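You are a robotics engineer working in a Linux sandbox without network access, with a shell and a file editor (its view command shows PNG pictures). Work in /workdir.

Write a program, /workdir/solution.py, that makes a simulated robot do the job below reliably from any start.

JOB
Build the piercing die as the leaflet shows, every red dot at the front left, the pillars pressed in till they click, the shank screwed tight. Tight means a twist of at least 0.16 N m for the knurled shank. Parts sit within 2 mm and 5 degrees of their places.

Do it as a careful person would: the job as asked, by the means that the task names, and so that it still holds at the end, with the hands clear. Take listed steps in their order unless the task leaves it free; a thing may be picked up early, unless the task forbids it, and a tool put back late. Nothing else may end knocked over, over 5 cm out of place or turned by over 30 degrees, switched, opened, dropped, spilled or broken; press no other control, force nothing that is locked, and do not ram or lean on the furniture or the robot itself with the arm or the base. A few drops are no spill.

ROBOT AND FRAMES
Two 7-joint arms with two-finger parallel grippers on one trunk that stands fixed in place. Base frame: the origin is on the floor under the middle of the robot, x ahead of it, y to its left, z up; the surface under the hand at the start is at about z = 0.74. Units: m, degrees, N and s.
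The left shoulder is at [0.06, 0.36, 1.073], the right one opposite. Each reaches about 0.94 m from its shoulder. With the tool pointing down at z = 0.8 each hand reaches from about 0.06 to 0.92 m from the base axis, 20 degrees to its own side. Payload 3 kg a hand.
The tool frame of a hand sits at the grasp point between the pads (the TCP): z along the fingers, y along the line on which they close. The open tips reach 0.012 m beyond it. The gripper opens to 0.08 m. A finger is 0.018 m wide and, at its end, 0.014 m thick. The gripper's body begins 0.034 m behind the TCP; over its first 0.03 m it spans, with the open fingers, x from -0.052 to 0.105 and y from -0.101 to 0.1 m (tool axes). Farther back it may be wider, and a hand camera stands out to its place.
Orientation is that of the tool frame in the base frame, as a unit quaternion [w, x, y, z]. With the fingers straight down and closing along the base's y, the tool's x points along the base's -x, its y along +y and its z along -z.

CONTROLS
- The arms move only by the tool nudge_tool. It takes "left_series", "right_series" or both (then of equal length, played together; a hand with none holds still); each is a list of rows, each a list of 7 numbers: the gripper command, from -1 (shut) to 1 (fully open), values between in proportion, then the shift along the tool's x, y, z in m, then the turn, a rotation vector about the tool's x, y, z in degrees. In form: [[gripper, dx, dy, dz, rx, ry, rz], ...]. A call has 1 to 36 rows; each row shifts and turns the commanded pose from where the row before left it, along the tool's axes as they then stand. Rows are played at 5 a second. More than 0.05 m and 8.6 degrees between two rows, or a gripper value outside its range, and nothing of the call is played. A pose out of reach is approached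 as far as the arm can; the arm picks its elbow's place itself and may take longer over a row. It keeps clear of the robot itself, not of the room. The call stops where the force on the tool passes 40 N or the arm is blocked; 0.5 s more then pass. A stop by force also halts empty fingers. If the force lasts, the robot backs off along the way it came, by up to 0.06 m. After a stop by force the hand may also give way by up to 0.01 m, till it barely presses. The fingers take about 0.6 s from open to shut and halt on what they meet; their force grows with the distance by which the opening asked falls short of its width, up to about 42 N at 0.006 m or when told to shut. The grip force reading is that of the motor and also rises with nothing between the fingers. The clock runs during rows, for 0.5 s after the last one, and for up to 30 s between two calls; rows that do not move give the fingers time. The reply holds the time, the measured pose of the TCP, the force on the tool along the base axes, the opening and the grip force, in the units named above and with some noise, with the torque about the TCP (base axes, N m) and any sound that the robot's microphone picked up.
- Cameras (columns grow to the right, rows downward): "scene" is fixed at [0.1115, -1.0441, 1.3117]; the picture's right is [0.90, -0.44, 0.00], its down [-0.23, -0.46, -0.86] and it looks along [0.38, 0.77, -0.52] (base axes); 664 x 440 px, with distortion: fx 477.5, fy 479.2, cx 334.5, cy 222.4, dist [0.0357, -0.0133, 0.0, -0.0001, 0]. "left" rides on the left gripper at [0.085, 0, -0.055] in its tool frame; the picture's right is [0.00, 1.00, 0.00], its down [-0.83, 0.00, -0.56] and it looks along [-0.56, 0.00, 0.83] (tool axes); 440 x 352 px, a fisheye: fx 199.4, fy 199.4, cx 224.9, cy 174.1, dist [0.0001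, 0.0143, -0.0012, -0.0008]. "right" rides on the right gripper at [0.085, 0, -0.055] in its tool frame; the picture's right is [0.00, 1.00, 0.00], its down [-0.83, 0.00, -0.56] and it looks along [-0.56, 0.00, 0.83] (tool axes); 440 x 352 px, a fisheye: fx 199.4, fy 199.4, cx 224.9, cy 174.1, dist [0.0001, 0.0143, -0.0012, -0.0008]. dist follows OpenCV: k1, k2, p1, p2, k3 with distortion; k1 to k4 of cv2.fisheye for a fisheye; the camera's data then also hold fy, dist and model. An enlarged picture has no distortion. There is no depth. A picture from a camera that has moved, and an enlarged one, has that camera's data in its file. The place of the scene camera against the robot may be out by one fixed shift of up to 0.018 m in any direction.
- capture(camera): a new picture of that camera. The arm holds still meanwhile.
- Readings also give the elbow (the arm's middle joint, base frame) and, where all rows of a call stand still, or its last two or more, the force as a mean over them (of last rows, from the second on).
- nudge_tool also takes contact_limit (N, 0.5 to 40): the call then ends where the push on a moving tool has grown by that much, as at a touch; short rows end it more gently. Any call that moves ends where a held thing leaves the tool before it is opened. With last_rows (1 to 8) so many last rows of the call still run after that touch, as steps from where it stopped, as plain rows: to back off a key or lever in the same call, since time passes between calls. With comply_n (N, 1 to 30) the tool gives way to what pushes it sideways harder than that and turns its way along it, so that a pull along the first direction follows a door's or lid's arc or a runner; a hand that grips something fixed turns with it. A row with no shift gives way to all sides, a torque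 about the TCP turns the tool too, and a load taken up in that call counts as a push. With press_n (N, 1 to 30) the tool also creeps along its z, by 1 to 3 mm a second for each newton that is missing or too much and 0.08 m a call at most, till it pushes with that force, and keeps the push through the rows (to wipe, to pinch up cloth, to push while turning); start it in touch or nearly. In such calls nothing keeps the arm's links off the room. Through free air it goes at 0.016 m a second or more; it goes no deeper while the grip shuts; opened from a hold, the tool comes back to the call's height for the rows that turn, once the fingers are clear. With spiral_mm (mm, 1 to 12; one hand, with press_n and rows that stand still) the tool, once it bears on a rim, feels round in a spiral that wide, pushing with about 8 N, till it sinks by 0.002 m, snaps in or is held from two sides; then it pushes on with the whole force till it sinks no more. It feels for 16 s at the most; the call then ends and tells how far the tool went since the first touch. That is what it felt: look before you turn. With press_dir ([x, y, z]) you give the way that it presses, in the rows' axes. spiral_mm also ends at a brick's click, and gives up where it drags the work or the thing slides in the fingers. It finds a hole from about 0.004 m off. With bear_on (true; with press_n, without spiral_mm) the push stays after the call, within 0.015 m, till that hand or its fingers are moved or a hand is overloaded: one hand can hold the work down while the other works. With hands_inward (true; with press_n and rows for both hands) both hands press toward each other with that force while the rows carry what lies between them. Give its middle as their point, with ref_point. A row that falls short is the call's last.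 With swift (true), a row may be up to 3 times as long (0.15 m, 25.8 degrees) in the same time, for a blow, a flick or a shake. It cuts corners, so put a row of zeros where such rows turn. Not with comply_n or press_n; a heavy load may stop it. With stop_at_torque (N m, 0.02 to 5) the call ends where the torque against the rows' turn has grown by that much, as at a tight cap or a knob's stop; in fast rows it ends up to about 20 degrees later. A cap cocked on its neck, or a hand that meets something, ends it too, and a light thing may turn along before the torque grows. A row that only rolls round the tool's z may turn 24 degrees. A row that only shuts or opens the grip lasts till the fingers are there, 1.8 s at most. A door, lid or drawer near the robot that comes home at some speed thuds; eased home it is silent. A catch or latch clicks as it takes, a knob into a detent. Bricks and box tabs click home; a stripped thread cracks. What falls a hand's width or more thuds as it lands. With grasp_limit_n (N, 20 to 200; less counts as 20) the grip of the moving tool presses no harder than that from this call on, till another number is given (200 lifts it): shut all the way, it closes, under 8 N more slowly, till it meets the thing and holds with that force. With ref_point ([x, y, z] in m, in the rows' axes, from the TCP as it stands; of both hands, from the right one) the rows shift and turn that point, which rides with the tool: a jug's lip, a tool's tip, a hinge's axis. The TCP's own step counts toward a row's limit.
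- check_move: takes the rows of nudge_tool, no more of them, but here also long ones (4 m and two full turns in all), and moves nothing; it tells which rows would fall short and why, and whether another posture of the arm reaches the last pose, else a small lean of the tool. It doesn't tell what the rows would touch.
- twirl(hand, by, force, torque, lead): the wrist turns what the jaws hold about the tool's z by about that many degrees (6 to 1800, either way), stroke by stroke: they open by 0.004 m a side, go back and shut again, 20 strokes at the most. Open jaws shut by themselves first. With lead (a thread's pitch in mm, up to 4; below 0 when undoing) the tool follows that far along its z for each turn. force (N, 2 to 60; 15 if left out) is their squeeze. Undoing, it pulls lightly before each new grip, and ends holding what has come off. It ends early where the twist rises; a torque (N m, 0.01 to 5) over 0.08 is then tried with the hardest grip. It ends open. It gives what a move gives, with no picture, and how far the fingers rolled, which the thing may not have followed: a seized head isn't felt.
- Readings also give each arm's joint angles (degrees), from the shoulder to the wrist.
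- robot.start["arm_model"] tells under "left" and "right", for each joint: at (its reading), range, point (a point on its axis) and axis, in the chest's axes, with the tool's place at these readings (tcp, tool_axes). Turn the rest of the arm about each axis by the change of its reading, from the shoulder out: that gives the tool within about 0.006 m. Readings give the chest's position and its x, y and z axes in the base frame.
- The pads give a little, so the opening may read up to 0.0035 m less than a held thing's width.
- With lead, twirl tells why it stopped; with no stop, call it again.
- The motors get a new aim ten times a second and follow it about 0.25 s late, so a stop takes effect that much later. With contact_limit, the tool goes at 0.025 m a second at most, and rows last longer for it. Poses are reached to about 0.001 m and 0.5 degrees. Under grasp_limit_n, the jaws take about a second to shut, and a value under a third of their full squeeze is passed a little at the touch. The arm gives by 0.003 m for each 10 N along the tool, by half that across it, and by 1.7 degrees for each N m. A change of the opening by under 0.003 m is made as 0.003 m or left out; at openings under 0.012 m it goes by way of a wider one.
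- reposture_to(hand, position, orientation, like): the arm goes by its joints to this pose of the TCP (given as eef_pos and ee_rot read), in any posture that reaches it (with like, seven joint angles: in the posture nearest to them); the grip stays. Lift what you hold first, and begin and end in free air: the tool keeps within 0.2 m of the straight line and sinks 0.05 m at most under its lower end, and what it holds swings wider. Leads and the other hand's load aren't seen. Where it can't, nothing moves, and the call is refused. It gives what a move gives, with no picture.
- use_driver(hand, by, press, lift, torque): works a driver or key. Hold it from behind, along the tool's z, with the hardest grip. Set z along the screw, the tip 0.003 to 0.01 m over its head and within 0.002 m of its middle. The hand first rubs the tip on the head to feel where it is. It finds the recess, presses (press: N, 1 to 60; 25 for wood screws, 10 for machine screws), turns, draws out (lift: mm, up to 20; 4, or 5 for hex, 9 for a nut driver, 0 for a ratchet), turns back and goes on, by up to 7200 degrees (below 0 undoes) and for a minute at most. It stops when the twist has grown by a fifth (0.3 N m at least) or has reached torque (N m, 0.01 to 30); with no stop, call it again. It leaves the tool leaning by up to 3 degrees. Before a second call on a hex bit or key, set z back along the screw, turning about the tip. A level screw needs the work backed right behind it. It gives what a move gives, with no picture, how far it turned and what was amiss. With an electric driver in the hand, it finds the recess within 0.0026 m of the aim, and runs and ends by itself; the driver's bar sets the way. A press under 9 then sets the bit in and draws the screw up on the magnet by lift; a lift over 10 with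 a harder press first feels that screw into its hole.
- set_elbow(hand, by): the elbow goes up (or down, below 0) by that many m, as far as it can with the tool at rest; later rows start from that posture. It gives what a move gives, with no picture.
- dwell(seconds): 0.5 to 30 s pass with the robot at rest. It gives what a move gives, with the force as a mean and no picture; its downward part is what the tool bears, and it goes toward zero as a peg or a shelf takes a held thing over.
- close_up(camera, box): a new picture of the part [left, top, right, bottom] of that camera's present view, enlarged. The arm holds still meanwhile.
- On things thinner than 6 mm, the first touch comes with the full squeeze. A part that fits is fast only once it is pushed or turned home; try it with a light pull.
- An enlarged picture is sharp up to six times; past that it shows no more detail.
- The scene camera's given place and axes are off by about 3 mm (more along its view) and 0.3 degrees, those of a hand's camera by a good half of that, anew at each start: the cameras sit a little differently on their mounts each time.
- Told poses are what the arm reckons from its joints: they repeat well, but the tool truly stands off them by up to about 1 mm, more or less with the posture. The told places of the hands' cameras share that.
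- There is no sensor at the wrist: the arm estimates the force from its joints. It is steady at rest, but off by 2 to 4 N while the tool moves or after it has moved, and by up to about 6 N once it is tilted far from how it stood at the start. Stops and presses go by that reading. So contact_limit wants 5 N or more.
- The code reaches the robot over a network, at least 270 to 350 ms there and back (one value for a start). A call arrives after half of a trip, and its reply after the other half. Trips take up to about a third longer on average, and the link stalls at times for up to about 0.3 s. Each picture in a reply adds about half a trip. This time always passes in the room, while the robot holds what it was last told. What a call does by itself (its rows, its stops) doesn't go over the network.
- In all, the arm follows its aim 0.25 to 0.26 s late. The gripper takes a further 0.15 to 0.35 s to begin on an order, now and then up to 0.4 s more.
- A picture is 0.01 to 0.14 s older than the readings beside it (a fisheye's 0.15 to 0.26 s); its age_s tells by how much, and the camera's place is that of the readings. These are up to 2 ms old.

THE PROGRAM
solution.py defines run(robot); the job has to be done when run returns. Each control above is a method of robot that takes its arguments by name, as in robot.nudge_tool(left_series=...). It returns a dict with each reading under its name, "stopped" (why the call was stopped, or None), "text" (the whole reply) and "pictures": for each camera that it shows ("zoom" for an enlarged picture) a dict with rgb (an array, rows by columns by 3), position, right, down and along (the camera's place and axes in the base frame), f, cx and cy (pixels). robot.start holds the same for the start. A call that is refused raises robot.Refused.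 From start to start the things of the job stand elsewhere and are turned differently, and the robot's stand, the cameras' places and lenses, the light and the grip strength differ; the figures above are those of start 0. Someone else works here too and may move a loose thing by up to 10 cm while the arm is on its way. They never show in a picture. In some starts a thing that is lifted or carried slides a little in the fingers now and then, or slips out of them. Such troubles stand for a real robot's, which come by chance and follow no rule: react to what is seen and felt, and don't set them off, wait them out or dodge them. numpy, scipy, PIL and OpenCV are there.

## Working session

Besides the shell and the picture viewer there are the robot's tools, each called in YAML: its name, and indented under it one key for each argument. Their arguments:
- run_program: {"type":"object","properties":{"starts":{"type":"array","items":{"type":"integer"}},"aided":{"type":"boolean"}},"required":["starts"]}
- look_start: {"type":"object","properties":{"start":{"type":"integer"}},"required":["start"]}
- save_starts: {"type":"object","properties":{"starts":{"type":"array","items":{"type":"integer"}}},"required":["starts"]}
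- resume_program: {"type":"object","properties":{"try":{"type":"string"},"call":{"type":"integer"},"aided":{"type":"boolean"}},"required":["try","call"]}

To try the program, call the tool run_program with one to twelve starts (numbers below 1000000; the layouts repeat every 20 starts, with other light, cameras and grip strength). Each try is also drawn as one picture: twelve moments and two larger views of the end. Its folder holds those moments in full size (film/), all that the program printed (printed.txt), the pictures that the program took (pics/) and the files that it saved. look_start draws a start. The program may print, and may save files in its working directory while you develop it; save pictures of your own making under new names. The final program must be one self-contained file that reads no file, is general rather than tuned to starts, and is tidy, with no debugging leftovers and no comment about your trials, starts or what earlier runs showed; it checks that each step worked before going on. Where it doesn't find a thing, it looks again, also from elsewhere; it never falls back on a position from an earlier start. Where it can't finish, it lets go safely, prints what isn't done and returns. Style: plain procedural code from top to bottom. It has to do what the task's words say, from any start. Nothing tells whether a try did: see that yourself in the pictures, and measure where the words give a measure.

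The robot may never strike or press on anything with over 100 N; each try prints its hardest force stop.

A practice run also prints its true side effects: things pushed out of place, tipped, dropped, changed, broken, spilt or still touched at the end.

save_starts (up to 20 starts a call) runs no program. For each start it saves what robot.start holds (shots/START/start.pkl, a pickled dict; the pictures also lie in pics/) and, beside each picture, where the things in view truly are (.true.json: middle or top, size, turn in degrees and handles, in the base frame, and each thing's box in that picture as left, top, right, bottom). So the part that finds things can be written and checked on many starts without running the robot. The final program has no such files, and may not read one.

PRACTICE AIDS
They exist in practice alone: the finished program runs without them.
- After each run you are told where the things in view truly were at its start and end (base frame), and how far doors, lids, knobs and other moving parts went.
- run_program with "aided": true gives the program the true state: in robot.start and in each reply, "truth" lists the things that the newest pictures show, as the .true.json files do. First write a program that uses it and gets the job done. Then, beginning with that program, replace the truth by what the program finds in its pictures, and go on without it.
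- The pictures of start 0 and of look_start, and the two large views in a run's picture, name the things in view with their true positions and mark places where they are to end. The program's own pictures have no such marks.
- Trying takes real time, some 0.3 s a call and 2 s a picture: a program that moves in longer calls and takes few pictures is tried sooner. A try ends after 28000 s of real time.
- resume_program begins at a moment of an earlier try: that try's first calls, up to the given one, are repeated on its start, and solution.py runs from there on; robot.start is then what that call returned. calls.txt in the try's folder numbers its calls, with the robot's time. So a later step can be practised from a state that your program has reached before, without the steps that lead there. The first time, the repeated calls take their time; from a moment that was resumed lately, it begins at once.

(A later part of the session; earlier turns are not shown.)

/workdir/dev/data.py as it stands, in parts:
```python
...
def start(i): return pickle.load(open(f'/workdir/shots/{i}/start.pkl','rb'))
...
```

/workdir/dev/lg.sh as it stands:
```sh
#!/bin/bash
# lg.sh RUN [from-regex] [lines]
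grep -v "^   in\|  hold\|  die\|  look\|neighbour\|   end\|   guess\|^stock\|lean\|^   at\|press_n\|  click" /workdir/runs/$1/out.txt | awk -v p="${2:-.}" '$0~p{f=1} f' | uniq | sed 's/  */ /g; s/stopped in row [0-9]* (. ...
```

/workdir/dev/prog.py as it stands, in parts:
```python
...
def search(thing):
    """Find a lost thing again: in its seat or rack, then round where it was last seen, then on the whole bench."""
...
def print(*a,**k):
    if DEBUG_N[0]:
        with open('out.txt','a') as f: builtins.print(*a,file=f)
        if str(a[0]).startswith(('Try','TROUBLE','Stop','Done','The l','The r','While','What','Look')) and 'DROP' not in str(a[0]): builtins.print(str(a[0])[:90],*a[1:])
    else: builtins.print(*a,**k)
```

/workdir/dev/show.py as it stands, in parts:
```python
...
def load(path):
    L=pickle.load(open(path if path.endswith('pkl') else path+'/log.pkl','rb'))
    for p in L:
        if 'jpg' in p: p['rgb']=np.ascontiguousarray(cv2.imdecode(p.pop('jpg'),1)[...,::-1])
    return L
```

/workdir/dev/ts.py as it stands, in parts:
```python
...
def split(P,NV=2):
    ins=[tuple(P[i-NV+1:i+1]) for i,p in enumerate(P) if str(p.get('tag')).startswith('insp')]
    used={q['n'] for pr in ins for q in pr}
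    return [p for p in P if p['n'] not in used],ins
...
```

```bash
cd /workdir/dev; cat s7b.py; cat s3.py
```

```text
# ---------------------------------------------------------------- finding a thing that was moved or has fallen

def terrain(points, ball=0.0):
    """How high a ball's lowest point comes to rest at each point, on the bench or on what stands there."""
    heights = np.full(len(points), TABLE)
    for thing in THINGS:
        near = (np.abs(points[:, :2] - thing["pose"][:2, 3]) < 1.2 * thing["radius"] + ball).all(1)
        if thing["state"] != "held" and thing["pose"][2, 2] > 0.95 and near.any():
            own = apply(inv(thing["pose"]), np.c_[points[near, :2], np.full(near.sum(), thing["pose"][2, 3])])
            for x, y, _, high, a, b in thing["solids"]:
                gap = np.maximum(distance_to([(x, y, -1, 1, a, b)], own), 0)
                top = thing["pose"][2, 3] + high + np.sqrt(np.maximum(ball ** 2 - gap ** 2, 0)) - ball
                heights[near] = np.maximum(heights[near], np.where(gap <= ball, top, TABLE))
    return heights


def tinted(picture, own):
    """Two masks: where the picture has the thing's colour, and where no other known thing could account for that."""
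    colour = own["colour"]
    if colour in picture:
        return picture[colour]
    red, _, blue = np.moveaxis(hues(picture), 2, 0)
    low, high = TINTS[colour]
    telling = blank(picture)
    for thing in (thing for thing in THINGS if thing is not own):
        alike = TINTS[thing.get("colour", colour)] == TINTS[colour]
        for solid in thing["solids"] + np.array([0, 0, 0, 1, 1.5, 0]) * MM:
            if alike:
                paint_out(picture, telling, apply(thing["pose"], skin_of([solid], max(solid[4:].max() / 3, 5 * MM))))
        if not alike and thing.get("colour") == "blue":
            corners = corners_of(thing)[:8]
            for wall in ((0, 1, 2, 3), (4, 5, 6, 7), (0, 1, 4, 5), (2, 3, 6, 7)):
                middle = corners[list(wall)].mean(0)
                facing = (picture["pose"][:3, 3] - middle) @ (middle - middle_of(thing)) > 0
                rim = corners[list(wall if facing else wall[1::2])]
                paint_out(picture, telling, np.vstack([around(corner, 2 * MM) for corner in rim]))
        for x, y, radius in thing.get("holes", []):
            paint_out(picture, telling, apply(thing["pose"], ring(radius + 1, thing["height"] / MM, x, y)[:, :3]))
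    mask = np.float32((blue - red > low) & (blue - red < high)) * telling
    mask = cv2.morphologyEx(cv2.morphologyEx(mask, cv2.MORPH_OPEN, np.ones((3, 3))), cv2.MORPH_CLOSE, np.ones((5, 5)))
    picture[colour] = mask, telling
    return mask, telling


def resting_place(picture, pixel, height):
    """Where a point that shows at this pixel would be, if it is this high over what lies under it."""
    ray = np.vstack([onto_plane(picture, pixel, TABLE + height + z * MM) for z in range(140, -1, -2)])
    return ray[np.argmax(ray[:, 2] < terrain(ray) + height + MM)]


def marks_of(thing, picture):
    """The pixels where the thing may show, each with its doubtfulness: stray red dots, or patches of its colour and size."""
    if not (thing["round"] or thing["overturned"]):
        dots = [project(picture, apply(other["pose"], other["dot"])) for other in THINGS if "dot" in other]
        return [(0, pixel) for pixel in red_dots(picture) if all(norm(pixel - dot) > 6 for dot in dots)]
    marks, mask, length = [], tinted(picture, thing)[0], max(thing["height"], 2 * thing["radius"])
    _, _, stats, middles = cv2.connectedComponentsWithStats(np.uint8(mask))
    for (left, top, width, height, area), pixel in zip(stats[1:], middles[1:]):
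        scale = picture["f"] / apply(inv(picture["pose"]), onto_plane(picture, pixel, TABLE))[0, 2]
        share = area / (scale ** 2 * thing["width"] * length)
        inside = min(left, top) > 0 and left + width < mask.shape[1] and top + height < mask.shape[0]
        if inside and 0.1 < share < 3 and max(width, height) < 1.5 * scale * (length + thing["width"]):
            marks.append((0.15 * abs(np.log(share / 0.9)) + 0.12 * thing["overturned"], pixel))
    return marks


def stray_places(thing, pictures):
    """The places where the thing may be, each with its doubtfulness."""
    places = []
    for picture in pictures:
        for doubt, pixel in marks_of(thing, picture):
            place = resting_place(picture, pixel, thing["radius" if thing["round"] else "height"])
            ground = place[None] if thing["round"] else onto_plane(picture, pixel, TABLE)
            if in_sight(picture, ground, others=known("leaflet"))[0]:
                places.append((doubt, place))
    for plate in THINGS:
        if thing["round"] and "dot" in plate and TINTS[plate["colour"]] == TINTS[thing["colour"]]:
            places += [(0.4, apply(plate["pose"], [x * (plate["radius"] - 0.03), 0, plate["height"] + thing["radius"]]))
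                       for x in np.linspace(-1, 1, int(plate["radius"] / 0.02))]
    return places


def overlap(thing, pictures):
    """How well the round thing's outline agrees with the patch of its colour: 0 to 1, a half if that tells nothing."""
    shares = []
    for picture in pictures:
        outside, (mask, telling) = blank(picture), tinted(picture, thing)
        for solid in thing["solids"]:
            paint_out(picture, outside, apply(thing["pose"], skin_of([solid], 4 * MM)))
        inside, patch = 1 - outside, mask * (cv2.erode(outside, np.ones((25, 25))) == 0)
        untold = (inside * (1 - telling)).sum()
        shares.append(((patch * inside).sum() + 0.5 * untold) / (np.maximum(patch, inside).sum() + 1))
    return float(np.mean(shares))


def at_rest(thing, poses, yaw):
    """These poses of a part that lies toward yaw, raised and tilted so that they rest on what is under them."""
    reach = max(thing["height"] / 2 - 0.7 * thing["radius"], MM)
    along = np.array([np.cos(np.radians(yaw)), np.sin(np.radians(yaw)), 0])
    steps = np.linspace(0.05, 1, int(reach / 0.008) + 2) * reach
    middles = poses[:, :3, 3] + poses[:, :3, 2] * thing["height"] / 2
    back, front = (terrain((middles[:, None] + side * steps[:, None] * along).reshape(-1, 3), thing["radius"] - 2.5 * MM)
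                   .reshape(len(poses), -1) - TABLE for side in (-1, 1))
    slopes = ((front[:, None] - back[..., None]) / (steps + steps[:, None])).reshape(len(poses), -1)
    rises = np.repeat(back, len(steps), 1) + slopes * np.repeat(steps, len(steps))
    best = np.arange(len(poses)), rises.argmax(1)
    tilts = Rotation.from_rotvec(np.arctan(slopes[best])[:, None] * np.cross(along, UP)).as_matrix()
    rested = poses.copy()
    rested[:, :3, :3] = tilts @ poses[:, :3, :3]
    rested[:, :3, 3] = middles + rises[best][:, None] * UP - rested[:, :3, 2] * thing["height"] / 2
    return rested


def upright_guesses(thing, pictures, place):
    """The likeliest poses of a round thing that stands near a place, maybe on its head, or has sunk into a hole there."""
    reach, step = 18 * MM + thing["height"] / 2, 1.2 * MM + thing["height"] / 100
    upright = grid_poses(standing(*place[:2]), reach, step)
    foot = ring(0.85 * thing["solids"][0, 4] / MM, 0)[::4, :3]
    upright[:, 2, 3] = np.max([terrain(upright[:, :3, 3] + point) for point in foot], axis=0)
    holes = [apply(other["pose"], [x * MM, y * MM, other["height"]]) for other in THINGS
             for x, y, radius in other.get("bores", []) if radius * MM > thing["solids"][0, 4]]
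    sunk = [shift(*hole[:2], z) for hole in holes if norm((hole - place)[:2]) < reach
            for z in np.arange(TABLE, hole[2], 2 * MM)]
    found = []
    for poses in [upright, np.array(sunk).reshape(-1, 4, 4)] + [flipped(thing, upright)] * (len(thing["solids"]) > 1):
        for other in THINGS:
            if other["round"] and other["radius"] > thing["bore"]:
                poses = poses[norm(poses[:, :2, 3] - middle_of(other)[:2], axis=1) > other["radius"]]
        if len(poses):
            best_pose(thing, pictures, poses, step, ())
            found.append(thing["pose"])
    return found


def lying_guesses(thing, pictures, place):
    """The likeliest poses of a round thing that lies near a place."""
    reach, step = 18 * MM + thing["height"] / 4, 1.2 * MM + thing["height"] / 100
    rated = []
    for yaw in np.arange(0, 360 if len(thing["solids"]) > 1 else 180, np.degrees(3 * step / (thing["height"] + 0.01))):
        level = grid_poses(lying(thing["kind"], *place[:2], yaw), reach, step)
        rested = at_rest(thing, level, yaw)
        for poses in filter(len, (level, rested[np.abs(rested - level).max((1, 2)) > MM])):
            rated.append((best_pose(thing, pictures, poses, step, ()), thing["pose"]))
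    return [pose for _, pose in sorted(rated, key=lambda entry: -entry[0])[:5]]


def slid_guesses(thing, pictures):
    """A lying thing's pose, and the likeliest ones along the same line with its top at either end."""
    found, reach = [thing["pose"]], thing["height"] / 2.5
    for pose in (found[0], flipped(thing, found[0])):
        best_pose(thing, pictures, np.array([pose @ shift(z=z) for z in np.arange(-reach, reach, 0.4 * MM)]), 0.7 * MM)
        found.append(thing["pose"])
    return found


def flat_guesses(thing, pictures, place):
    """The likeliest poses of a plate whose mark is near a place, level on the bench or propped on something."""
    anchor = np.array([0, 0, thing["solids"][0, 2:4].mean()]) if thing["overturned"] else thing["dot"]
    marks = [(norm(pixel - project(picture, place)), picture, pixel)
             for picture in pictures for _, pixel in marks_of(thing, picture)]
    _, picture, pixel = min(marks, key=lambda entry: entry[0], default=(0, pictures[0], project(pictures[0], place)))
    found = []
    level, propped = ((0, 24, 136), (0,), (0,)), (range(0, 49, 8), range(-16, 17, 8), range(-24, 25, 12))
    for heights, pitches, rolls in [level] if thing["edgewise"] else [level, propped]:
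        rated = []
        for height, pitch, roll in product(heights, pitches, rolls):
            point = onto_plane(picture, pixel, TABLE + anchor[2] + height * MM)[0]
            poses = np.array([shift(*point) @ turn("z", yaw) for yaw in np.arange(0, 360, 1.2)])
            poses = poses @ turn("y", pitch) @ turn("x", roll) @ shift(*-anchor)
            rated.append((best_pose(thing, pictures, poses, 2.5 * MM), thing["pose"]))
        for _, pose in sorted(rated, key=lambda entry: -entry[0])[:3]:
            best_pose(thing, pictures, grid_poses(pose, 12 * MM if thing["overturned"] else 0, 1.5 * MM), 1.5 * MM)
            found.append(thing["pose"])
    return found


def flipped(thing, pose):
    return pose @ shift(z=thing["height"]) @ turn("x", 180)


def settle(thing):
    """Take a thing that is all but level, on the bench or on something, to be just so."""
    middle, axis = middle_of(thing), thing["pose"][:3, 2]
    floor = terrain(middle[None])[0]
    if is_lying(thing):
        rest = lying(thing["kind"], *middle[:2], np.degrees(np.arctan2(axis[1], axis[0])), floor)
    else:
        rest = standing(*middle[:2], yaw_of(thing["pose"]), floor)
    miss = apply(rest, [0, 0, thing["height"] / 2])[2] - middle[2]
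    slant = norm(rest[:3, 2] - axis) * max(thing["height"] / 2, thing["radius"])
    if -3.5 * MM < miss < (10 if is_lying(thing) else 3.5) * MM and slant < 2.5 * MM:
        thing["pose"] = rest


def is_buried(point):
    return any(distance_to(thing["solids"], apply(inv(thing["pose"]), [point]))[0] < -2 * MM
               for thing in THINGS if thing["state"] != "loose" and thing["kind"] != "leaflet")


def rate_poses(thing, pictures, poses, play):
    """Fit the thing from each of the poses and leave it at the best. Returns how good that is."""
    rated = []
    for pose in poses:
        thing["pose"] = pose
        for near in (2.5 * MM, 1.2 * MM):
            score = fit([thing], pictures, play, pivot=shift(*middle_of(thing)), reach=near)
        shown = np.mean([len(edges_in(picture, thing)) for picture in pictures]) / len(thing["edges"])
        score, cover = score * min(shown / 0.4, 1), overlap(thing, pictures) if thing["round"] else 0.5
        cover = cover if is_lying(thing) or thing["colour"] != "steel" else min(2 * cover, 0.6)
        if is_lying(thing) and is_buried(middle_of(thing)):
            score = cover = 0.0
        rated.append((score * (0.5 + cover) + max(cover - 0.6, 0), thing["pose"]))
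        print("   guess", round(score, 2), round(cover, 2), (middle_of(thing) * 1000).round(1), thing["pose"][:3, 2].round(2))  # DEBUG
    score, thing["pose"] = max(rated, key=lambda entry: entry[0])
    return score


def pose_near(thing, pictures, place):
    """Give the thing its likeliest pose near a place. Returns how good that is."""
    play = [2, 2, 2, 3, 3, 3]
    if thing["round"]:
        rate_poses(thing, pictures, lying_guesses(thing, pictures, place), play)
        poses = slid_guesses(thing, pictures) + upright_guesses(thing, pictures, place)
    else:
        poses = flat_guesses(thing, pictures, place)
    score = rate_poses(thing, pictures, poses, play)
    settle(thing)
    return score


def inspect(thing, place, former=None):
    """Look closely at a place from three sides. Returns how surely the thing is there, and a copy of it as it lies."""
    hand, pictures = nearer_hand(place[1]), []
    reach = thing["height"] / 2 + 0.04 if thing["round"] else thing["radius"] * 2
    for ahead, aside in ((0.02, -0.08), (-0.11, 0), (0.02, 0.08)):
        go_above(hand, place[0] + ahead, place[1] + aside)
        pictures.append(photo(hand, around(place, reach)))
    forms = [dict(thing)] + ([on_edge(thing)] if thing["overturned"] else [])
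    scores = [pose_near(form, pictures, place) if former is None else rate_poses(form, pictures, [former], [2, 2, 0, 0, 0, 0])
              for form in forms]
    DEBUG_mark("inspect " + thing["kind"], forms[np.argmax(scores)]); DEBUG_LOG[-1]["place"] = place  # DEBUG
    print("  inspect", (place * 1000).round(), np.round(scores, 2), READ["time"])  # DEBUG
    return max(scores), forms[np.argmax(scores)]


def search(thing):
    """Find a lost thing again: in its seat or rack, then round where it was last seen, then on the whole bench."""
    former = thing.pop("seat", thing.get("stood") if thing["kind"] in IN_RACK else None)
    forms = [face_up(thing)] + ([] if thing["round"] else [face_down(thing)])
    last, best = middle_of(thing), (0.0, None)
    if former is not None:
        best = inspect(forms[0], apply(former, [0, 0, thing["height"] / 2]), former)
    rounds = [last[:2]], around(last, 0.13)[:, :2], bench_places(0.0), bench_places(0.1)
    for places, enough, limit in zip(rounds, (0.48, 0.48, 0.42, 0.38), (0.4, 0.6, 1.5, 1.5)):
        if best[0] > enough:
            break
        pictures, tried = sweep(places), []
        strays = [(doubt + norm(place - last), place, form) for form in forms for doubt, place in stray_places(form, pictures)]
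        for doubt, place, form in sorted(strays, key=lambda entry: entry[0]):
            if best[0] < 0.48 and doubt < limit and len(tried) < 7 and is_at_hand(place) \
                    and all(norm(place - old) > 0.02 for old in tried):
                tried.append(place)
                best = max(best, inspect(form, place), key=lambda entry: entry[0])
    if best[0] > 0.29:
        thing.update(best[1])
        regain(thing)
    else:
        thing["sought"] = True
    print("  search", thing["kind"], round(best[0], 2), DEBUG_six(thing["pose"]), "over" * thing["overturned"], "edge" * thing["edgewise"])  # DEBUG
# ---------------------------------------------------------------- the arms

CAMERA = shift(0.085, 0, -0.055) @ turn("y", -34.2) @ turn("z", 90)    # a hand camera in its tool's frame

SHORT = "it fell short"


def note(reply):
    READ.update({key: value for key, value in reply.items() if key != "pictures"})
    return reply


def measured(hand):
    w, x, y, z = READ[hand + "_ee_rot"]
    pose = shift(*(ARM[hand]["bias"] + READ[hand + "_eef_pos"]))
    pose[:3, :3] = Rotation.from_quat([x, y, z, w]).as_matrix()
    return pose


def joints_of(hand):
    return np.array(READ[hand + "_joint angles"], float)


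def force_on(hand):
    return np.array(READ[hand + "_force"], float)


def set_up(robot):
    global ROBOT
    ROBOT = robot
    note(robot.start)
    THINGS.clear()
    LOST.clear()
    for hand in SIDE:
        model = robot.start["arm_model"][hand]
        chest = shift(*READ["chest position"])
        chest[:3, :3] = np.array(READ["chest axes"]).T
        tool = shift(*model["tcp"])
        tool[:3, :3] = Rotation.from_matrix(np.array(model["tool_axes"]).T).as_matrix()
        axes = np.array(model["axis"]) @ chest[:3, :3].T
        lens = robot.start["pictures"][hand]
        aim = camera_pose(lens) @ inv(CAMERA)
        ARM[hand] = {"aim": aim, "bias": aim[:3, 3] - READ[hand + "_eef_pos"], "gap": READ[hand + "_width"],
                     "held": None, "heard": "", "failed": [], "mount": np.eye(4), "lens": lens,
                     "at": np.array(model["at"]), "range": np.array(model["range"]), "tool": chest @ tool,
                     "points": apply(chest, model["point"]),
                     "axes": axes / norm(axes, axis=1, keepdims=True)}


def between(a, b, share):
    pose = a @ twist(np.r_[0, 0, 0, np.radians(rotation_between(a, b)) * share])
    pose[:3, 3] = a[:3, 3] + share * (b[:3, 3] - a[:3, 3])
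    return pose


def rows_along(start, poses, gap, step=0.04, spin=8.0):
    """The rows that lead from start through the poses."""
    rows = []
    for goal in poses:
        count = int(np.ceil(max(norm(goal[:3, 3] - start[:3, 3]) / step,
                                norm(rotation_between(start, goal)) / spin, 1)))
        before = start
        for i in range(count):
            pose = between(start, goal, (i + 1) / count)
            rows.append([float(np.clip(gap / 0.04 - 1, -1, 1))] + apply(inv(before), pose[:3, 3]).tolist()
                        + rotation_between(before, pose).tolist())
            before = pose
        start = goal
    return rows


def take_in(hand, reply, trust):
    """Bring what is known of the hand and its load up to date, with this trust in the measured pose."""
    arm = ARM[hand]
    note(reply)
    arm["heard"] += str(reply.get("heard", "")) + " "
    arm["aim"] = between(arm["aim"], measured(hand), 1 if reply["stopped"] else trust)
    thing = arm["held"]
    if thing:
        thing["pose"] = measured(hand) @ arm["grip"]
        if "left the tool" in (reply["stopped"] or "") or READ[hand + "_width"] < arm["width"] - 4 * MM:
            arm["held"] = None
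            lose(thing)
            raise Trouble(f"the {thing['kind']} slipped out of the {hand} hand")
    return reply["stopped"]


def move(hand, *poses, step=0.04, rest=2, trust=0.3, **options):
    """Lead the tool through the poses. Returns why it was stopped, or None."""
    arm = ARM[hand]
    rows = rows_along(arm["aim"], poses, arm["gap"], step)
    rows += [rows[0][:1] + [0.0] * 6] * rest
    trust = 1 if "press_n" in options else min(trust * (1 + norm(np.array(rows)[:, 1:4], axis=1).sum() / 0.1), 1)
    while rows:
        played, rows = rows[:36], rows[36:]
        reply = ROBOT.nudge_tool(**{hand + "_series": played}, **options)
        DEBUG_reply(hand, reply, poses[-1], options)  # DEBUG
        for row in played:
            arm["aim"] = arm["aim"] @ twist(np.r_[row[1:4], np.radians(row[4:])])
        aim = arm["aim"]
        if take_in(hand, reply, 0 if rows else trust):
            return reply["stopped"]
        if "press_n" not in options and (norm(measured(hand)[:3, 3] - aim[:3, 3]) > 10 * MM
                                         or norm(rotation_between(measured(hand), aim)) > 4):
            arm["aim"] = measured(hand)
            print("  short:", DEBUG_short(reply)[-300:])  # DEBUG
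            return SHORT
    return None


def set_gap(hand, gap, **options):
    ARM[hand]["gap"] = min(gap, 0.08)
    return move(hand, ARM[hand]["aim"], trust=0, **options)


# ---------------------------------------------------------------- the cameras

def camera_pose(picture):
    pose = shift(*picture["position"])
    pose[:3, :3] = Rotation.from_matrix(np.c_[picture["right"], picture["down"], picture["along"]]).as_matrix()
    return pose


def fisheye_pixels(lens, slopes):
    """Where directions, given as right and down over along, show in the plain picture."""
    radius = norm(slopes, axis=1, keepdims=True) + 1e-9
    angle = np.arctan(radius)
    angle = angle * (1 + sum(k * angle ** (2 * i + 2) for i, k in enumerate(lens["dist"])))
    return slopes / radius * angle * lens["f"] + [lens["cx"], lens["cy"]]


def box_for(lens, middle, half):
    """The box whose enlargement shows a square of directions."""
    height, width = lens["rgb"].shape[:2]
    centre = fisheye_pixels(lens, middle[None])[0]
    low = fisheye_pixels(lens, middle - np.diag([half, half])).diagonal().copy()
    high = fisheye_pixels(lens, middle + np.diag([half, half])).diagonal().copy()
    for _ in range(8):
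        corners = np.array([[x, y] for x in (low[0], high[0]) for y in (low[1], high[1])])
        angles = (corners - [lens["cx"], lens["cy"]]) / lens["f"]
        radius = norm(angles, axis=1, keepdims=True) + 1e-9
        slopes = angles / radius * np.tan(np.minimum(radius, 1.25))
        low = centre + (low - centre) * np.clip(half / np.maximum(middle - slopes.min(0), 1e-3), 0.7, 1.3) ** 0.7
        high = centre + (high - centre) * np.clip(half / np.maximum(slopes.max(0) - middle, 1e-3), 0.7, 1.3) ** 0.7
    low = np.clip(low, 0, [width - 12, height - 12])
    high = np.clip(high, low + 12, [width, height])
    return [round(float(v), 1) for v in (*low, *high)]


def photo(hand, points):
    """An enlarged picture from the hand's camera that just shows these points."""
    arm = ARM[hand]
    seen = apply(inv(measured(hand) @ CAMERA), points)
    slopes = np.clip(seen[:, :2] / np.maximum(seen[:, 2:], 0.02), [-1.5, -1.25], [1.5, 0.9])
    half = max(np.ptp(slopes, axis=0).max() / 2, 0.15)
    box = box_for(arm["lens"], (slopes.min(0) + slopes.max(0)) / 2, half)
    zoom = ROBOT.close_up(camera=hand, box=box)["pictures"]["zoom"]
    told = camera_pose(zoom)
    picture = {"rgb": np.asarray(zoom["rgb"]), "f": zoom["f"], "centre": np.array([zoom["cx"], zoom["cy"]]) - 0.5,
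               "told": told, "pose": told @ arm["mount"], "tool": told @ inv(CAMERA),
               "hand": hand, "width": READ[hand + "_width"]}
    arm["bias"] = arm["bias"] + 0.15 * (picture["tool"] - measured(hand))[:3, 3]
    DEBUG_keep(picture)  # DEBUG
    return picture


def project(picture, points):
    seen = apply(inv(picture["pose"]), points)
    return picture["f"] * seen[..., :2] / np.maximum(seen[..., 2:], 1e-3) + picture["centre"]


def around(middle, reach):
    return np.asarray(middle) + reach * np.array([[1, 0, 0], [-1, 0, 0], [0, 1, 0], [0, -1, 0]])
```

```bash
cd /workdir/dev; cat s7.py; cat m_f.py m_d.py m_r.py mkres.py; ./lg.sh 037_start510 | head -30
```

```text
# ---------------------------------------------------------------- looking round

def go_and_look(hand, pose):
    """Travel to a pose for a picture, which can also be taken from elsewhere if the hand does not get there."""
    try:
        park(OTHER[hand])
        if is_askew(hand):
            park(hand)
        travel(hand, pose)
    except Trouble as trouble:
        print(f"Looking from elsewhere, as {trouble}.")


def go_above(hand, x, y):
    """Bring the hand's camera high above a point of the bench, or as near to that as it gets."""
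    pose = tool_pose([x + 0.07, y, 1.07], 0, 10)
    away = np.r_[pose[:2, 3] - ARM[hand]["points"][0][:2], 0]
    for step in (0, 2, -2, 4, -4, 6, -6, 8, -8, *range(-10, -60, -3)):
        goal = shift(*(step * 0.01 * away / norm(away))) @ pose
        if strain(hand, goal) < 0.8:
            go_and_look(hand, goal)
            return


def nearer_hand(y):
    return "left" if y > 0 else "right"


def learn_bench_colour(pictures):
    for hand in {picture["hand"] for picture in pictures}:
        pixels = [smooth(picture)[::8, ::8].reshape(-1, 3) for picture in pictures if picture["hand"] == hand]
        ARM[hand]["bench"] = np.median(np.vstack(pixels), 0)


def sweep(places):
    """Pictures of the bench before and behind each place, taken with the nearer hand."""
    pictures = []
    for x, y in sorted(places, key=lambda place: nearer_hand(place[1])):
        go_above(nearer_hand(y), x, y)
        pictures += [photo(nearer_hand(y), around([x + ahead, y, TABLE], 0.21)) for ahead in (-0.09, 0.13)]
    return pictures


def bench_places(stagger):
    x, y = known("lower shoe")[0]["pose"][:2, 3]
    return ([(x - 0.15, y + along + stagger) for along in np.arange(-0.5, 0.61, 0.2)]
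            + [(x + 0.05, y + along - stagger) for along in np.arange(0.6, -0.61, -0.2)])


def calibrate(hand):
    """Find how the camera sits on the hand, by turning it round a hole of the lower shoe at two heights."""
    shoe = known("lower shoe")[0]
    hole = apply(shoe["pose"], [-76 * MM * SIDE[hand], 0, shoe["height"]])
    facing = shift(*hole) @ turn("z", heading(hand, shift(*hole)))
    spins = -45 * SIDE[hand] + np.array([-115, 0, 115])
    for lean in range(0, 41, 5):
        poses = [facing @ turn("y", -lean) @ tool_pose([0, 0, height], spin)
                 for height, order in ((0.17, 1), (0.06 + lean * MM, -1)) for spin in spins[::order]]
        if max(strain(hand, pose) for pose in poses) < 0.7:
            break
    pictures = []
    for pose in poses:
        while room_for(hand, pose) < 15 * MM or apply(pose, hand_skin(ARM[hand]["gap"]))[:, 2].min() < TABLE + 0.07:
            pose = lifted(pose, 10 * MM)
        go_and_look(hand, pose)
        pictures.append(photo(hand, around(hole, 0.05)))
    for reach in (5 * MM, 2 * MM, 1 * MM):
        score = fit([shoe], pictures, [4, 4, 0, 0, 0, 1], reach=reach, mount_play=[3, 3, 3, 0.25, 0.25, 0.25])
    ARM[hand].update(mount=inv(pictures[0]["told"]) @ pictures[0]["pose"], shoe=shoe["pose"])
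    print(hand, "lean", lean, "score", round(score, 2), DEBUG_six(ARM[hand]["mount"]), DEBUG_six(shoe["pose"]))  # DEBUG
    return score


def survey():
    """Find everything on the bench and calibrate both hand cameras."""
    for hand in SIDE:
        move(hand, lifted(ARM[hand]["aim"], max(0.0, 1.08 - ARM[hand]["aim"][2, 3])))
    pictures = []
    for place in ((0.52, -0.2), (0.55, -0.4), (0.52, 0.05), (0.36, -0.1), (0.66, -0.2), (0.5, 0.3), (0.5, -0.65)):
        if not known("lower shoe"):
            pictures += sweep([place])
            learn_bench_colour(pictures)
            take_stock(pictures, ["lower shoe"])
    if not known("lower shoe"):
        raise Trouble("the lower shoe is not to be found")
    known("lower shoe")[0]["state"] = "fixed"
    pictures += sweep(bench_places(0.0))
    learn_bench_colour(pictures)
    find_leaflet(pictures)
    take_stock(pictures, ["pillar"])
    for hand in SIDE:
        calibrate(hand)
    for picture in pictures:
        picture["pose"] = picture["told"] @ ARM[picture["hand"]]["mount"]
    THINGS[:] = known("lower shoe") + known("leaflet")
    take_stock(pictures)
    for stagger in (0.1, 0.05):
        if missing():
            pictures += sweep(bench_places(stagger))
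            if not known("leaflet"):
                find_leaflet(pictures)
            take_stock(pictures)
    for rack in known("rack"):
        rack["state"] = "fixed"
    LOST.extend(new_thing(kind, known("lower shoe")[0]["pose"]) for kind in missing() if kind not in ("rack", "leaflet"))
    print("stock", missing(), [(t["kind"], t["pose"][:2, 3].round(3).tolist(), round(t["score"], 2)) for t in THINGS])  # DEBUG




def run(robot):
    robot = DEBUG_Robot(robot)  # DEBUG
    set_up(robot)
    to_do = list(STEPS)
    try:
        survey()
        while to_do:
            do_step(to_do[0])
            to_do.pop(0)
        print("The die is built.")
        print("Done", READ["time"])  # DEBUG
    except (Trouble, robot.Refused) as trouble:
        print(f"Stopping, as {trouble}. Not fitted: {', '.join(step[0] for step in to_do)}.")
    finally:
        DEBUG_dump()  # DEBUG
        leave()
import random
_move, _travel = move, travel
DROP = {"left": {}, "on": False}
def travel(hand, goal, *a):
    DROP["on"] = True
    try: _travel(hand, goal, *a)
    finally: DROP["on"] = False
def move(hand, *poses, **k):
    arm = ARM[hand]; i = DEBUG_step[0]
    if DROP["on"] and arm["held"] and DROP["left"].get(i) and len(poses) > 6:
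        DROP["left"][i] = 0
        n = max(3, int(len(poses) * RND.choice([0.15, 0.2, 0.3, 0.4, 0.55, 0.8])))
        rows = rows_along(arm["aim"], poses[:n + 3], 0.0, k.get("step", .04))[:36]
        for r in rows[-4:]: r[0] = float(min((arm["width"] + 0.012) / 0.04 - 1, 1))
        DEBUG_state("drop")
        note(ROBOT.nudge_tool(**{hand + "_series": rows})); arm["aim"] = measured(hand)
        thing = arm["held"]; thing["pose"] = measured(hand) @ arm["grip"]; arm["held"] = None; arm["gap"] = READ[hand + "_width"]
        lose(thing); print("DROPPED", thing["kind"], DEBUG_six(thing["pose"]))
        raise Trouble(f"DROP {thing['kind']}")
    return _move(hand, *poses, **k)
def run(robot):
    global RND
    RND = random.Random(int(robot.start["left_eef_pos"][0] * 1e4) + int(robot.start["pictures"]["left"]["rgb"].sum()))
    set_up(DEBUG_Robot(robot))
    DROP["left"].update({i: RND.random() < 0.35 for i in range(len(STEPS))})
    try:
        survey()
        for step in STEPS:
            try: do_step(step)
            except Trouble as e:
                print("TROUBLE", e); DEBUG_dump(); leave()
                if last_word({"kind": step[0]}) not in ("dowel", "button", "punch"): break
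        print("Done", READ["time"])
    except Trouble as e: print("TROUBLE",e)
    finally:
        DEBUG_dump()
    leave()
def run(robot):
    DEBUG_restore(robot,*RES)
    try:
        for step in STEPS[FIRST:]: do_step(step)
        print("Done", READ["time"])
    except Trouble as e: print("TROUBLE",e)
    finally:
        DEBUG_dump()
    leave()
import sys,pickle,subprocess,base64,zlib
# mkres.py RUN TAG[:k] [main]  -> solution.py resuming at that state
S=pickle.load(open(f'/workdir/runs/{sys.argv[1]}/states.pkl','rb')); tag,_,k=sys.argv[2].partition(':')
e=[s for s in S if str(s[0])==tag][int(k or 0)]; n,t,blob=e[1],e[2] if len(e)>3 else e[0],e[-1]
open('/tmp/res.py','w').write(f"import base64,zlib\nRES=({n},zlib.decompress(base64.b64decode({base64.b64encode(zlib.compress(blob))!r})))\nFIRST={t!r}\n")
subprocess.run(['./build.sh','/tmp/res.py',sys.argv[3] if len(sys.argv)>3 else 'm_r.py']); print('resume',sys.argv[1],'call',n)
 inspect [ 502. -348. 772.] [0.11 0.57] 3203.2
 search upper shoe 0.57 [ 509.76 -356.49 740. 0. 0. 121.19] over edge
drag upper shoe right [ 545.69 -334.74 806. 0. 180. 0. ] [-0.0513 -0.0311 0. ] 3203.2
 dragged [1.2 1.9 0.5] [-51.9 -32. 0.6]
 inspect [ 462. -374. 772.] [0.11 0.39] 3255.1
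 inspect [ 455. -370. 772.] [0.11 0.6 ] 3310.9
 search upper shoe 0.6 [ 461.91 -378.75 740. 0. 0. 105.48] over edge
drag upper shoe right [ 502.38 -367.54 806. 0. 180. 0. ] [-0.0578 -0.016 0. ] 3310.9
 dragged [ 1.4 -0.9 -0.5] [-57.9 -15.8 0.3]
 inspect [ 415. -384. 772.] [0.11 0.37] 3361.4
 inspect [ 410. -291. 762.] [0.14] 3417.4
 inspect [ 409. -380. 772.] [0.12 0.62] 3441.0
 search upper shoe 0.62 [ 413.49 -385. 740. 0. 0. 94.04] over edge
drag upper shoe right [ 455.39 -382.04 806. 0. 180. 0. ] [-0.0599 -0.0042 0. ] 3441.0
 3461.8 right {'contact_limit': 32} err [ 0.1 0.4 -0.1] [-0. 0.1 0.1] F [0.2, 1.2, -0.2] w 0.0 q [-55 12 39 163 -45 11 28] {'heard': 'thud'}
 dragged [ 0.2 1.2 -0.2] [-59.7 -3.8 -0.1]
 reposture right [-39. -30. -0. 144. -0. 66. -39.] [-37. -30. -2. 144. -1. 66. -38.] [ 0.89 0.66 -0.28 -0.23 0. 0.11] 3470.1 None
 search upper shoe 0.0 [ 353.34 -389.84 740.45 0. 0. 94.01] over edge
 reposture right [-39. -30. -0. 144. -0. 66. -39.] [-37. -30. -1. 144. -1. 66. -38.] [ 0.46 0.22 -0.09 -0.11 0. 0.11] 3934.0 None
 search upper shoe 0.0 [ 353.34 -389.84 740.45 0. 0. 94.01] over edge
TROUBLE the upper shoe could not be brought to its place
```

```bash
cd /workdir; ls shots | head -30; python3 - <<'E'
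import json,glob
for s in range(20):
    fs=glob.glob(f'shots/{s}/**/*.true.json',recursive=True)
    seen={}
    for f in fs:
        d=json.load(open(f))
        d=d if isinstance(d,list) else d.get('things',d)
        for t in d:
            seen[t['name']+str(t.get('middle',t.get('top')))]=t
    if s==0: print(list(seen.values())[:3]); print(set(t['name'] for t in seen.values()))
E
```

```text
0
1
10
11
12
13
14
15
16
17
18
19
2
3
4
5
6
7
8
9
[{'name': 'dowel', 'centre': [0.565, -0.033, 0.775], 'size': [0.012, 0.012, 0.028], 'yaw': -90.0, 'tilt': 0, 'foot_top_z': [0.761, 0.789], 'box': [181, 95, 189, 105]}, {'name': 'stop collar', 'centre': [0.392, -0.059, 0.755], 'size': [0.03, 0.03, 0.03], 'yaw': 1.0, 'tilt': 0, 'foot_top_z': [0.74, 0.77], 'box': [155, -3, 181, 20]}, {'name': 'pillar spring', 'centre': [0.43, -0.678, 0.756], 'size': [0.03, 0.03, 0.032], 'yaw': 24.0, 'tilt': 0, 'foot_top_z': [0.74, 0.772]}]
{'small punch', 'large punch', 'large die button', 'pillar spring', 'stripper plate', 'upper die shoe', 'medium punch', 'small die button', 'stop collar', 'medium die button', 'die block', 'dowel', 'punch plate'}
```

```bash
cd /workdir/dev; grep -n "def is_at_hand" -A8 s*.py; cat s5.py | head -150; python3 - <<'E'
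import json,glob,numpy as np
for s in range(20):
    fs=glob.glob(f'/workdir/shots/{s}/**/*.true.json',recursive=True)
    seen={}
    for f in fs:
        d=json.load(open(f))
        d=d if isinstance(d,list) else d.get('things',d)
        for t in d:
            seen[t['name']+str(t['centre'])]=t
    c=np.array([t['centre'] for t in seen.values()])
    print(s,c.min(0)[:2],c.max(0)[:2])
E
```

```text
s5.py:179:def is_at_hand(place):
s5.py-180-    """Whether the place lies on the stretch of bench round the lower shoe."""
s5.py-181-    dx, dy = place[:2] - known("lower shoe")[0]["pose"][:2, 3]
s5.py-182-    return -0.28 < dx < 0.42 and abs(dy) < 0.72
s5.py-183-
s5.py-184-
s5.py-185-def swung_round(kind, pictures, place, anchor):
s5.py-186-    """A flat thing that has its anchor point above that place, turned as the pictures show it."""
s5.py-187-    thing = new_thing(kind, np.eye(4))
# ---------------------------------------------------------------- finding things

FAMILIES = [("lower shoe", "upper shoe", "die block", "stripper plate", "punch plate"), ("collar", "spring"),
            ("shank",), ("pillar",), ("rack",), ("dowel",),
            tuple(size + " button" for size in SIZES), tuple(size + " punch" for size in SIZES)]
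# By how much each colour is bluer than the bench, at least and at most.
TINTS = {"blue": (0.33, 9), "steel": (0.06, 0.33), "black": (0.06, 0.33),
         "brass": (-9, -0.08), "yellow": (-9, -0.08), "wood": (-9, -0.08)}


def known(kind, state=None):
    return [thing for thing in THINGS if thing["kind"] == kind and state in (None, thing["state"])]


def lose(thing):
    THINGS[:] = [other for other in THINGS if other is not thing]
    thing["state"] = "loose"
    LOST.append(thing)


def regain(thing):
    LOST[:] = [other for other in LOST if other is not thing]
    THINGS.append(thing)


def missing():
    """The kinds of the things that are not found yet, once for each thing."""
    return [kind for kind in SHAPES for _ in range(1 + (kind in TWICE) - len(known(kind)))]


def grain(image):
    """For each pixel the strength of its edge, from 0 to 1, with twice the edge's angle as its phase."""
    dx, dy = cv2.Sobel(image, -1, 1, 0, scale=1 / 8), cv2.Sobel(image, -1, 0, 1, scale=1 / 8)
    doubled = np.dstack([(dx * dx - dy * dy).sum(2), 2 * (dx * dy).sum(2)])
    return doubled / (norm(doubled, axis=2, keepdims=True) + 36)


def onto_plane(picture, pixels, z):
    """Where the rays through these pixels meet a level plane."""
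    slopes = (np.atleast_2d(pixels) - picture["centre"]) / picture["f"]
    rays = np.c_[slopes, np.ones(len(slopes))] @ picture["pose"][:3, :3].T
    eye = picture["pose"][:3, 3]
    return eye + rays * (z - eye[2]) / np.minimum(rays[:, 2:], -0.05)


def coarse(picture, point, cell, filtered=smooth):
    """The picture blurred to the size of a cell at that point, and its grain."""
    pixels = max(cell * picture["f"] / norm(point - picture["pose"][:3, 3]), 1)
    pixels = 1.5 ** round(np.log(pixels) / np.log(1.5))
    if (filtered, pixels) not in picture:
        image = cv2.GaussianBlur(filtered(picture), (0, 0), 0.4 * pixels)
        picture[filtered, pixels] = image, grain(image * pixels)
    return picture[filtered, pixels]


def from_above(picture, image, corner, size, cell, z):
    """An image of the picture's size laid onto a level plane, with columns along x and rows along y."""
    back = inv(picture["pose"])
    lens = np.array([[picture["f"], 0, picture["centre"][0]], [0, picture["f"], picture["centre"][1]], [0, 0, 1]])
    plane = lens @ np.c_[back[:3, :2] * cell, apply(back, [*corner, z])]
    return cv2.warpPerspective(image, plane, tuple(size), flags=cv2.INTER_LINEAR | cv2.WARP_INVERSE_MAP)


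def blank(picture):
    return np.ones(picture["rgb"].shape[:2], np.float32)


def paint_out(picture, mask, points):
    if apply(inv(picture["pose"]), points)[:, 2].min() > 0.01:
        cv2.fillConvexPoly(mask, cv2.convexHull(project(picture, points).round().astype(np.int32)), 0)


def unexplained(picture):
    """1 where the picture's rings are not those of a known thing."""
    mask = blank(picture)
    for thing in THINGS:
        if thing["round"]:
            rims = [ring(thing["radius"] / MM + 1.5, z)[:, :3] for z in (0, thing["height"] / MM)]
            paint_out(picture, mask, apply(thing["pose"], np.vstack(rims)))
        for x, y, radius in thing.get("holes", []):
            paint_out(picture, mask, apply(thing["pose"], ring(radius + 1.5, thing["height"] / MM, x, y)[:, :3]))
    return mask


def ring_places(pictures, radius, z, cell=1.25 * MM):
    """The places where the pictures agree on a level ring of about this radius, best first."""
    reach = int(radius / cell) + 4
    spot = np.arange(-reach, reach + 1) + 1j * np.arange(-reach, reach + 1)[:, None]
    kernel = np.exp(-(np.abs(spot) - radius / cell) ** 2 / 1.5) * np.exp(2j * np.angle(spot))
    kernel /= np.abs(kernel).sum()
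    spans = np.array([onto_plane(picture, np.array([(0, 0), (1, 0), (0, 1), (1, 1)]) * picture["rgb"].shape[1::-1], z)
                      for picture in pictures])[..., :2].clip([0.1, -1.1], [1.1, 0.8])
    low = spans.min((0, 1))
    total, views = np.zeros((2, *((spans.max((0, 1)) - low) / cell).astype(int)[::-1] + 1), np.float32)
    for picture, span in zip(pictures, spans):
        first, last = (((end - low) / cell).astype(int) for end in (span.min(0), span.max(0)))
        if (last - first).min() < 2 * reach:
            continue
        layers = np.dstack([coarse(picture, np.r_[span.mean(0), z], cell)[0], unexplained(picture)])
        layers, inside = (from_above(picture, image, low + first * cell, last - first, cell, z)
                          for image in (layers, blank(picture)))
        edges = grain(layers[..., :3].copy()) * layers[..., 3:]
        answer = cv2.filter2D(edges[..., 0], -1, kernel.real) + cv2.filter2D(edges[..., 1], -1, kernel.imag)
        inside = cv2.erode(inside, np.ones((2 * reach - 3,) * 2), borderValue=0)
        window = np.s_[first[1]:last[1], first[0]:last[0]]
        total[window] += cv2.GaussianBlur(cv2.dilate(answer, np.ones((3, 3))), (0, 0), 1) * inside
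        views[window] += inside
    agreed = total / (views + 0.5)
    rows, columns = np.nonzero((agreed >= cv2.dilate(agreed, np.ones((reach, reach)))) & (agreed > 0.12))
    return [np.r_[low + cell * np.array([columns[i], rows[i]]), z] for i in np.argsort(-agreed[rows, columns])]


def share_in_colour(thing, picture, poses):
    """For each pose of a lying part, how much of it has its colour in the picture."""
    inside = np.array([(0, side * radius, z) for _, _, low, high, radius, _ in thing["solids"]
                       for z in np.arange(low + MM, high, 4 * MM) for side in (-0.7, 0, 0.7)])
    pixels = project(picture, inside @ poses[:, :3, :3].transpose(0, 2, 1) + poses[:, None, :3, 3])
    return cv2.remap(tinted(picture, thing)[0], pixels.astype(np.float32), None, cv2.INTER_LINEAR).mean(1)


def best_pose(thing, pictures, poses, cell, others=THINGS):
    """Put the thing at that one of the poses where its edges, read at the cell's size, show best. Returns how well."""
    total, count, middle = np.zeros(len(poses)), 10, poses[:, :3, 3].mean(0)
    thing["pose"] = poses[len(poses) // 2]
    for picture in showing(pictures, middle + thing["height"] / 2 * thing["pose"][:3, 2],
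                           thing["radius"] + thing["height"] / 2 + np.ptp(poses[:, 0, 3]) / 4):
        edges = edges_in(picture, thing, others) if thing["round"] else thing["edges"][::4]
        edges = edges[::len(edges) // 100 + 1]
        if len(edges):
            points, along = (part @ poses[:, :3, :3].transpose(0, 2, 1) for part in (edges[:, :3], edges[:, 3:]))
            points = points + poses[:, None, :3, 3]
            pixels = project(picture, points)
            dx, dy = np.moveaxis(project(picture, points + 0.1 * MM * along) - pixels, 2, 0)
            found = cv2.remap(coarse(picture, middle, cell, filter_for(thing))[1], pixels.astype(np.float32), None,
                              cv2.INTER_LINEAR)
            total -= ((found[..., 0] * (dx * dx - dy * dy) + found[..., 1] * 2 * dx * dy) / (dx * dx + dy * dy + 1e-12)).sum(1)
            count += len(edges)
            if filter_for(thing) is stressed:
                total += 0.5 * len(edges) * share_in_colour(thing, picture, poses)
    thing["pose"] = poses[total.argmax()]
    return total.max() / count


def colours_at(picture, points):
    return cv2.remap(hues(picture), project(picture, points)[None].astype(np.float32), None, cv2.INTER_NEAREST)[0]


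def has_its_colour(thing, pictures):
    points = apply(thing["pose"], thing["face"])
    samples = []
0 [ 0.321 -0.692] [0.63  0.256]
1 [ 0.367 -0.68 ] [0.792 0.343]
2 [ 0.384 -0.664] [0.748 0.313]
3 [ 0.411 -0.816] [0.798 0.212]
4 [ 0.45  -0.635] [0.76  0.279]
5 [ 0.476 -0.744] [0.79  0.205]
6 [ 0.314 -0.783] [0.652 0.136]
7 [ 0.499 -0.75 ] [0.847 0.22 ]
8 [ 0.262 -0.542] [0.66  0.311]
9 [ 0.294 -0.743] [0.637 0.247]
10 [ 0.419 -0.791] [0.763 0.164]
11 [ 0.305 -0.574] [0.74  0.344]
12 [ 0.469 -0.643] [0.833 0.328]
13 [ 0.31  -0.754] [0.655 0.165]
14 [ 0.418 -0.587] [0.744 0.276]
15 [ 0.406 -0.627] [0.768 0.33 ]
16 [ 0.33  -0.535] [0.643 0.401]
17 [ 0.374 -0.581] [0.762 0.339]
18 [ 0.349 -0.699] [0.801 0.12 ]
19 [ 0.263 -0.693] [0.632 0.252]
```

```bash
cd /workdir/dev; cat st.py; cat > edge.py <<'E'
import re,glob,pickle,numpy as np,cv2,json
shoe={}
for f in sorted(glob.glob('/workdir/runs/*/printed.txt')):
    t=open(f).read(); m=re.search(r"\('lower shoe', \[([-\d.]+), ([-\d.]+)\]",t)
    if m: shoe[int(f.split('start')[1].split('/')[0])%20]=(float(m[1]),float(m[2]))
print(shoe)
tiles=[]
for s in range(20):
    st=pickle.load(open(f'/workdir/shots/{s}/start.pkl','rb')); p=st['pictures']['scene']
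    if s not in shoe: continue
    x0,y0=shoe[s]
    xs=x0+np.linspace(0.45,-0.4,213); ys=y0+np.linspace(0.8,-0.8,400)
    X,Y=np.meshgrid(xs,ys,indexing='ij'); P=np.stack([X,Y,0*X+0.74],-1)-p['position']
    R=np.array([p['right'],p['down'],p['along']]); c=P@R.T
    u=c[...,:2]/np.maximum(c[...,2:],1e-3); r2=(u**2).sum(-1,keepdims=True); d=p.get('dist',[0,0]); u=u*(1+d[0]*r2+d[1]*np.minimum(r2,1)**2)
    m=(u*p['f']+[p['cx'],p['cy']]).astype(np.float32)
    im=cv2.remap(np.asarray(p['rgb']),m,None,cv2.INTER_LINEAR).copy()
    for dx,col in ((-0.22,(255,0,0)),(-0.28,(0,255,0))):
        r=int(np.argmin(abs(xs-x0-dx))); im[r,::2]=col
    cv2.putText(im,str(s),(5,20),0,0.7,(255,255,0),2); tiles.append(im)
while len(tiles)%4: tiles.append(tiles[0]*0)
cv2.imwrite('/tmp/a.png',np.vstack([np.hstack(tiles[i:i+4]) for i in range(0,len(tiles),4)])[...,::-1])
E
python3 edge.py
```

```text
from tl import *
def state(run,tag,t):
    S=[s for s in pickle.load(open(f'/workdir/runs/{run}/states.pkl','rb')) if tag in (None,s[0])]
    k=min(range(len(S)),key=lambda k:abs(pickle.loads(S[k][-1])[3]['time']-t)); s=S[k]
    DEBUG_restore(None,0,s[-1]); print(run,s[0],k,'call',s[1],'step',s[2],READ['time']); return s
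{0: (0.525, -0.239), 1: (0.574, -0.19), 3: (0.625, -0.289), 5: (0.674, -0.241)}
```

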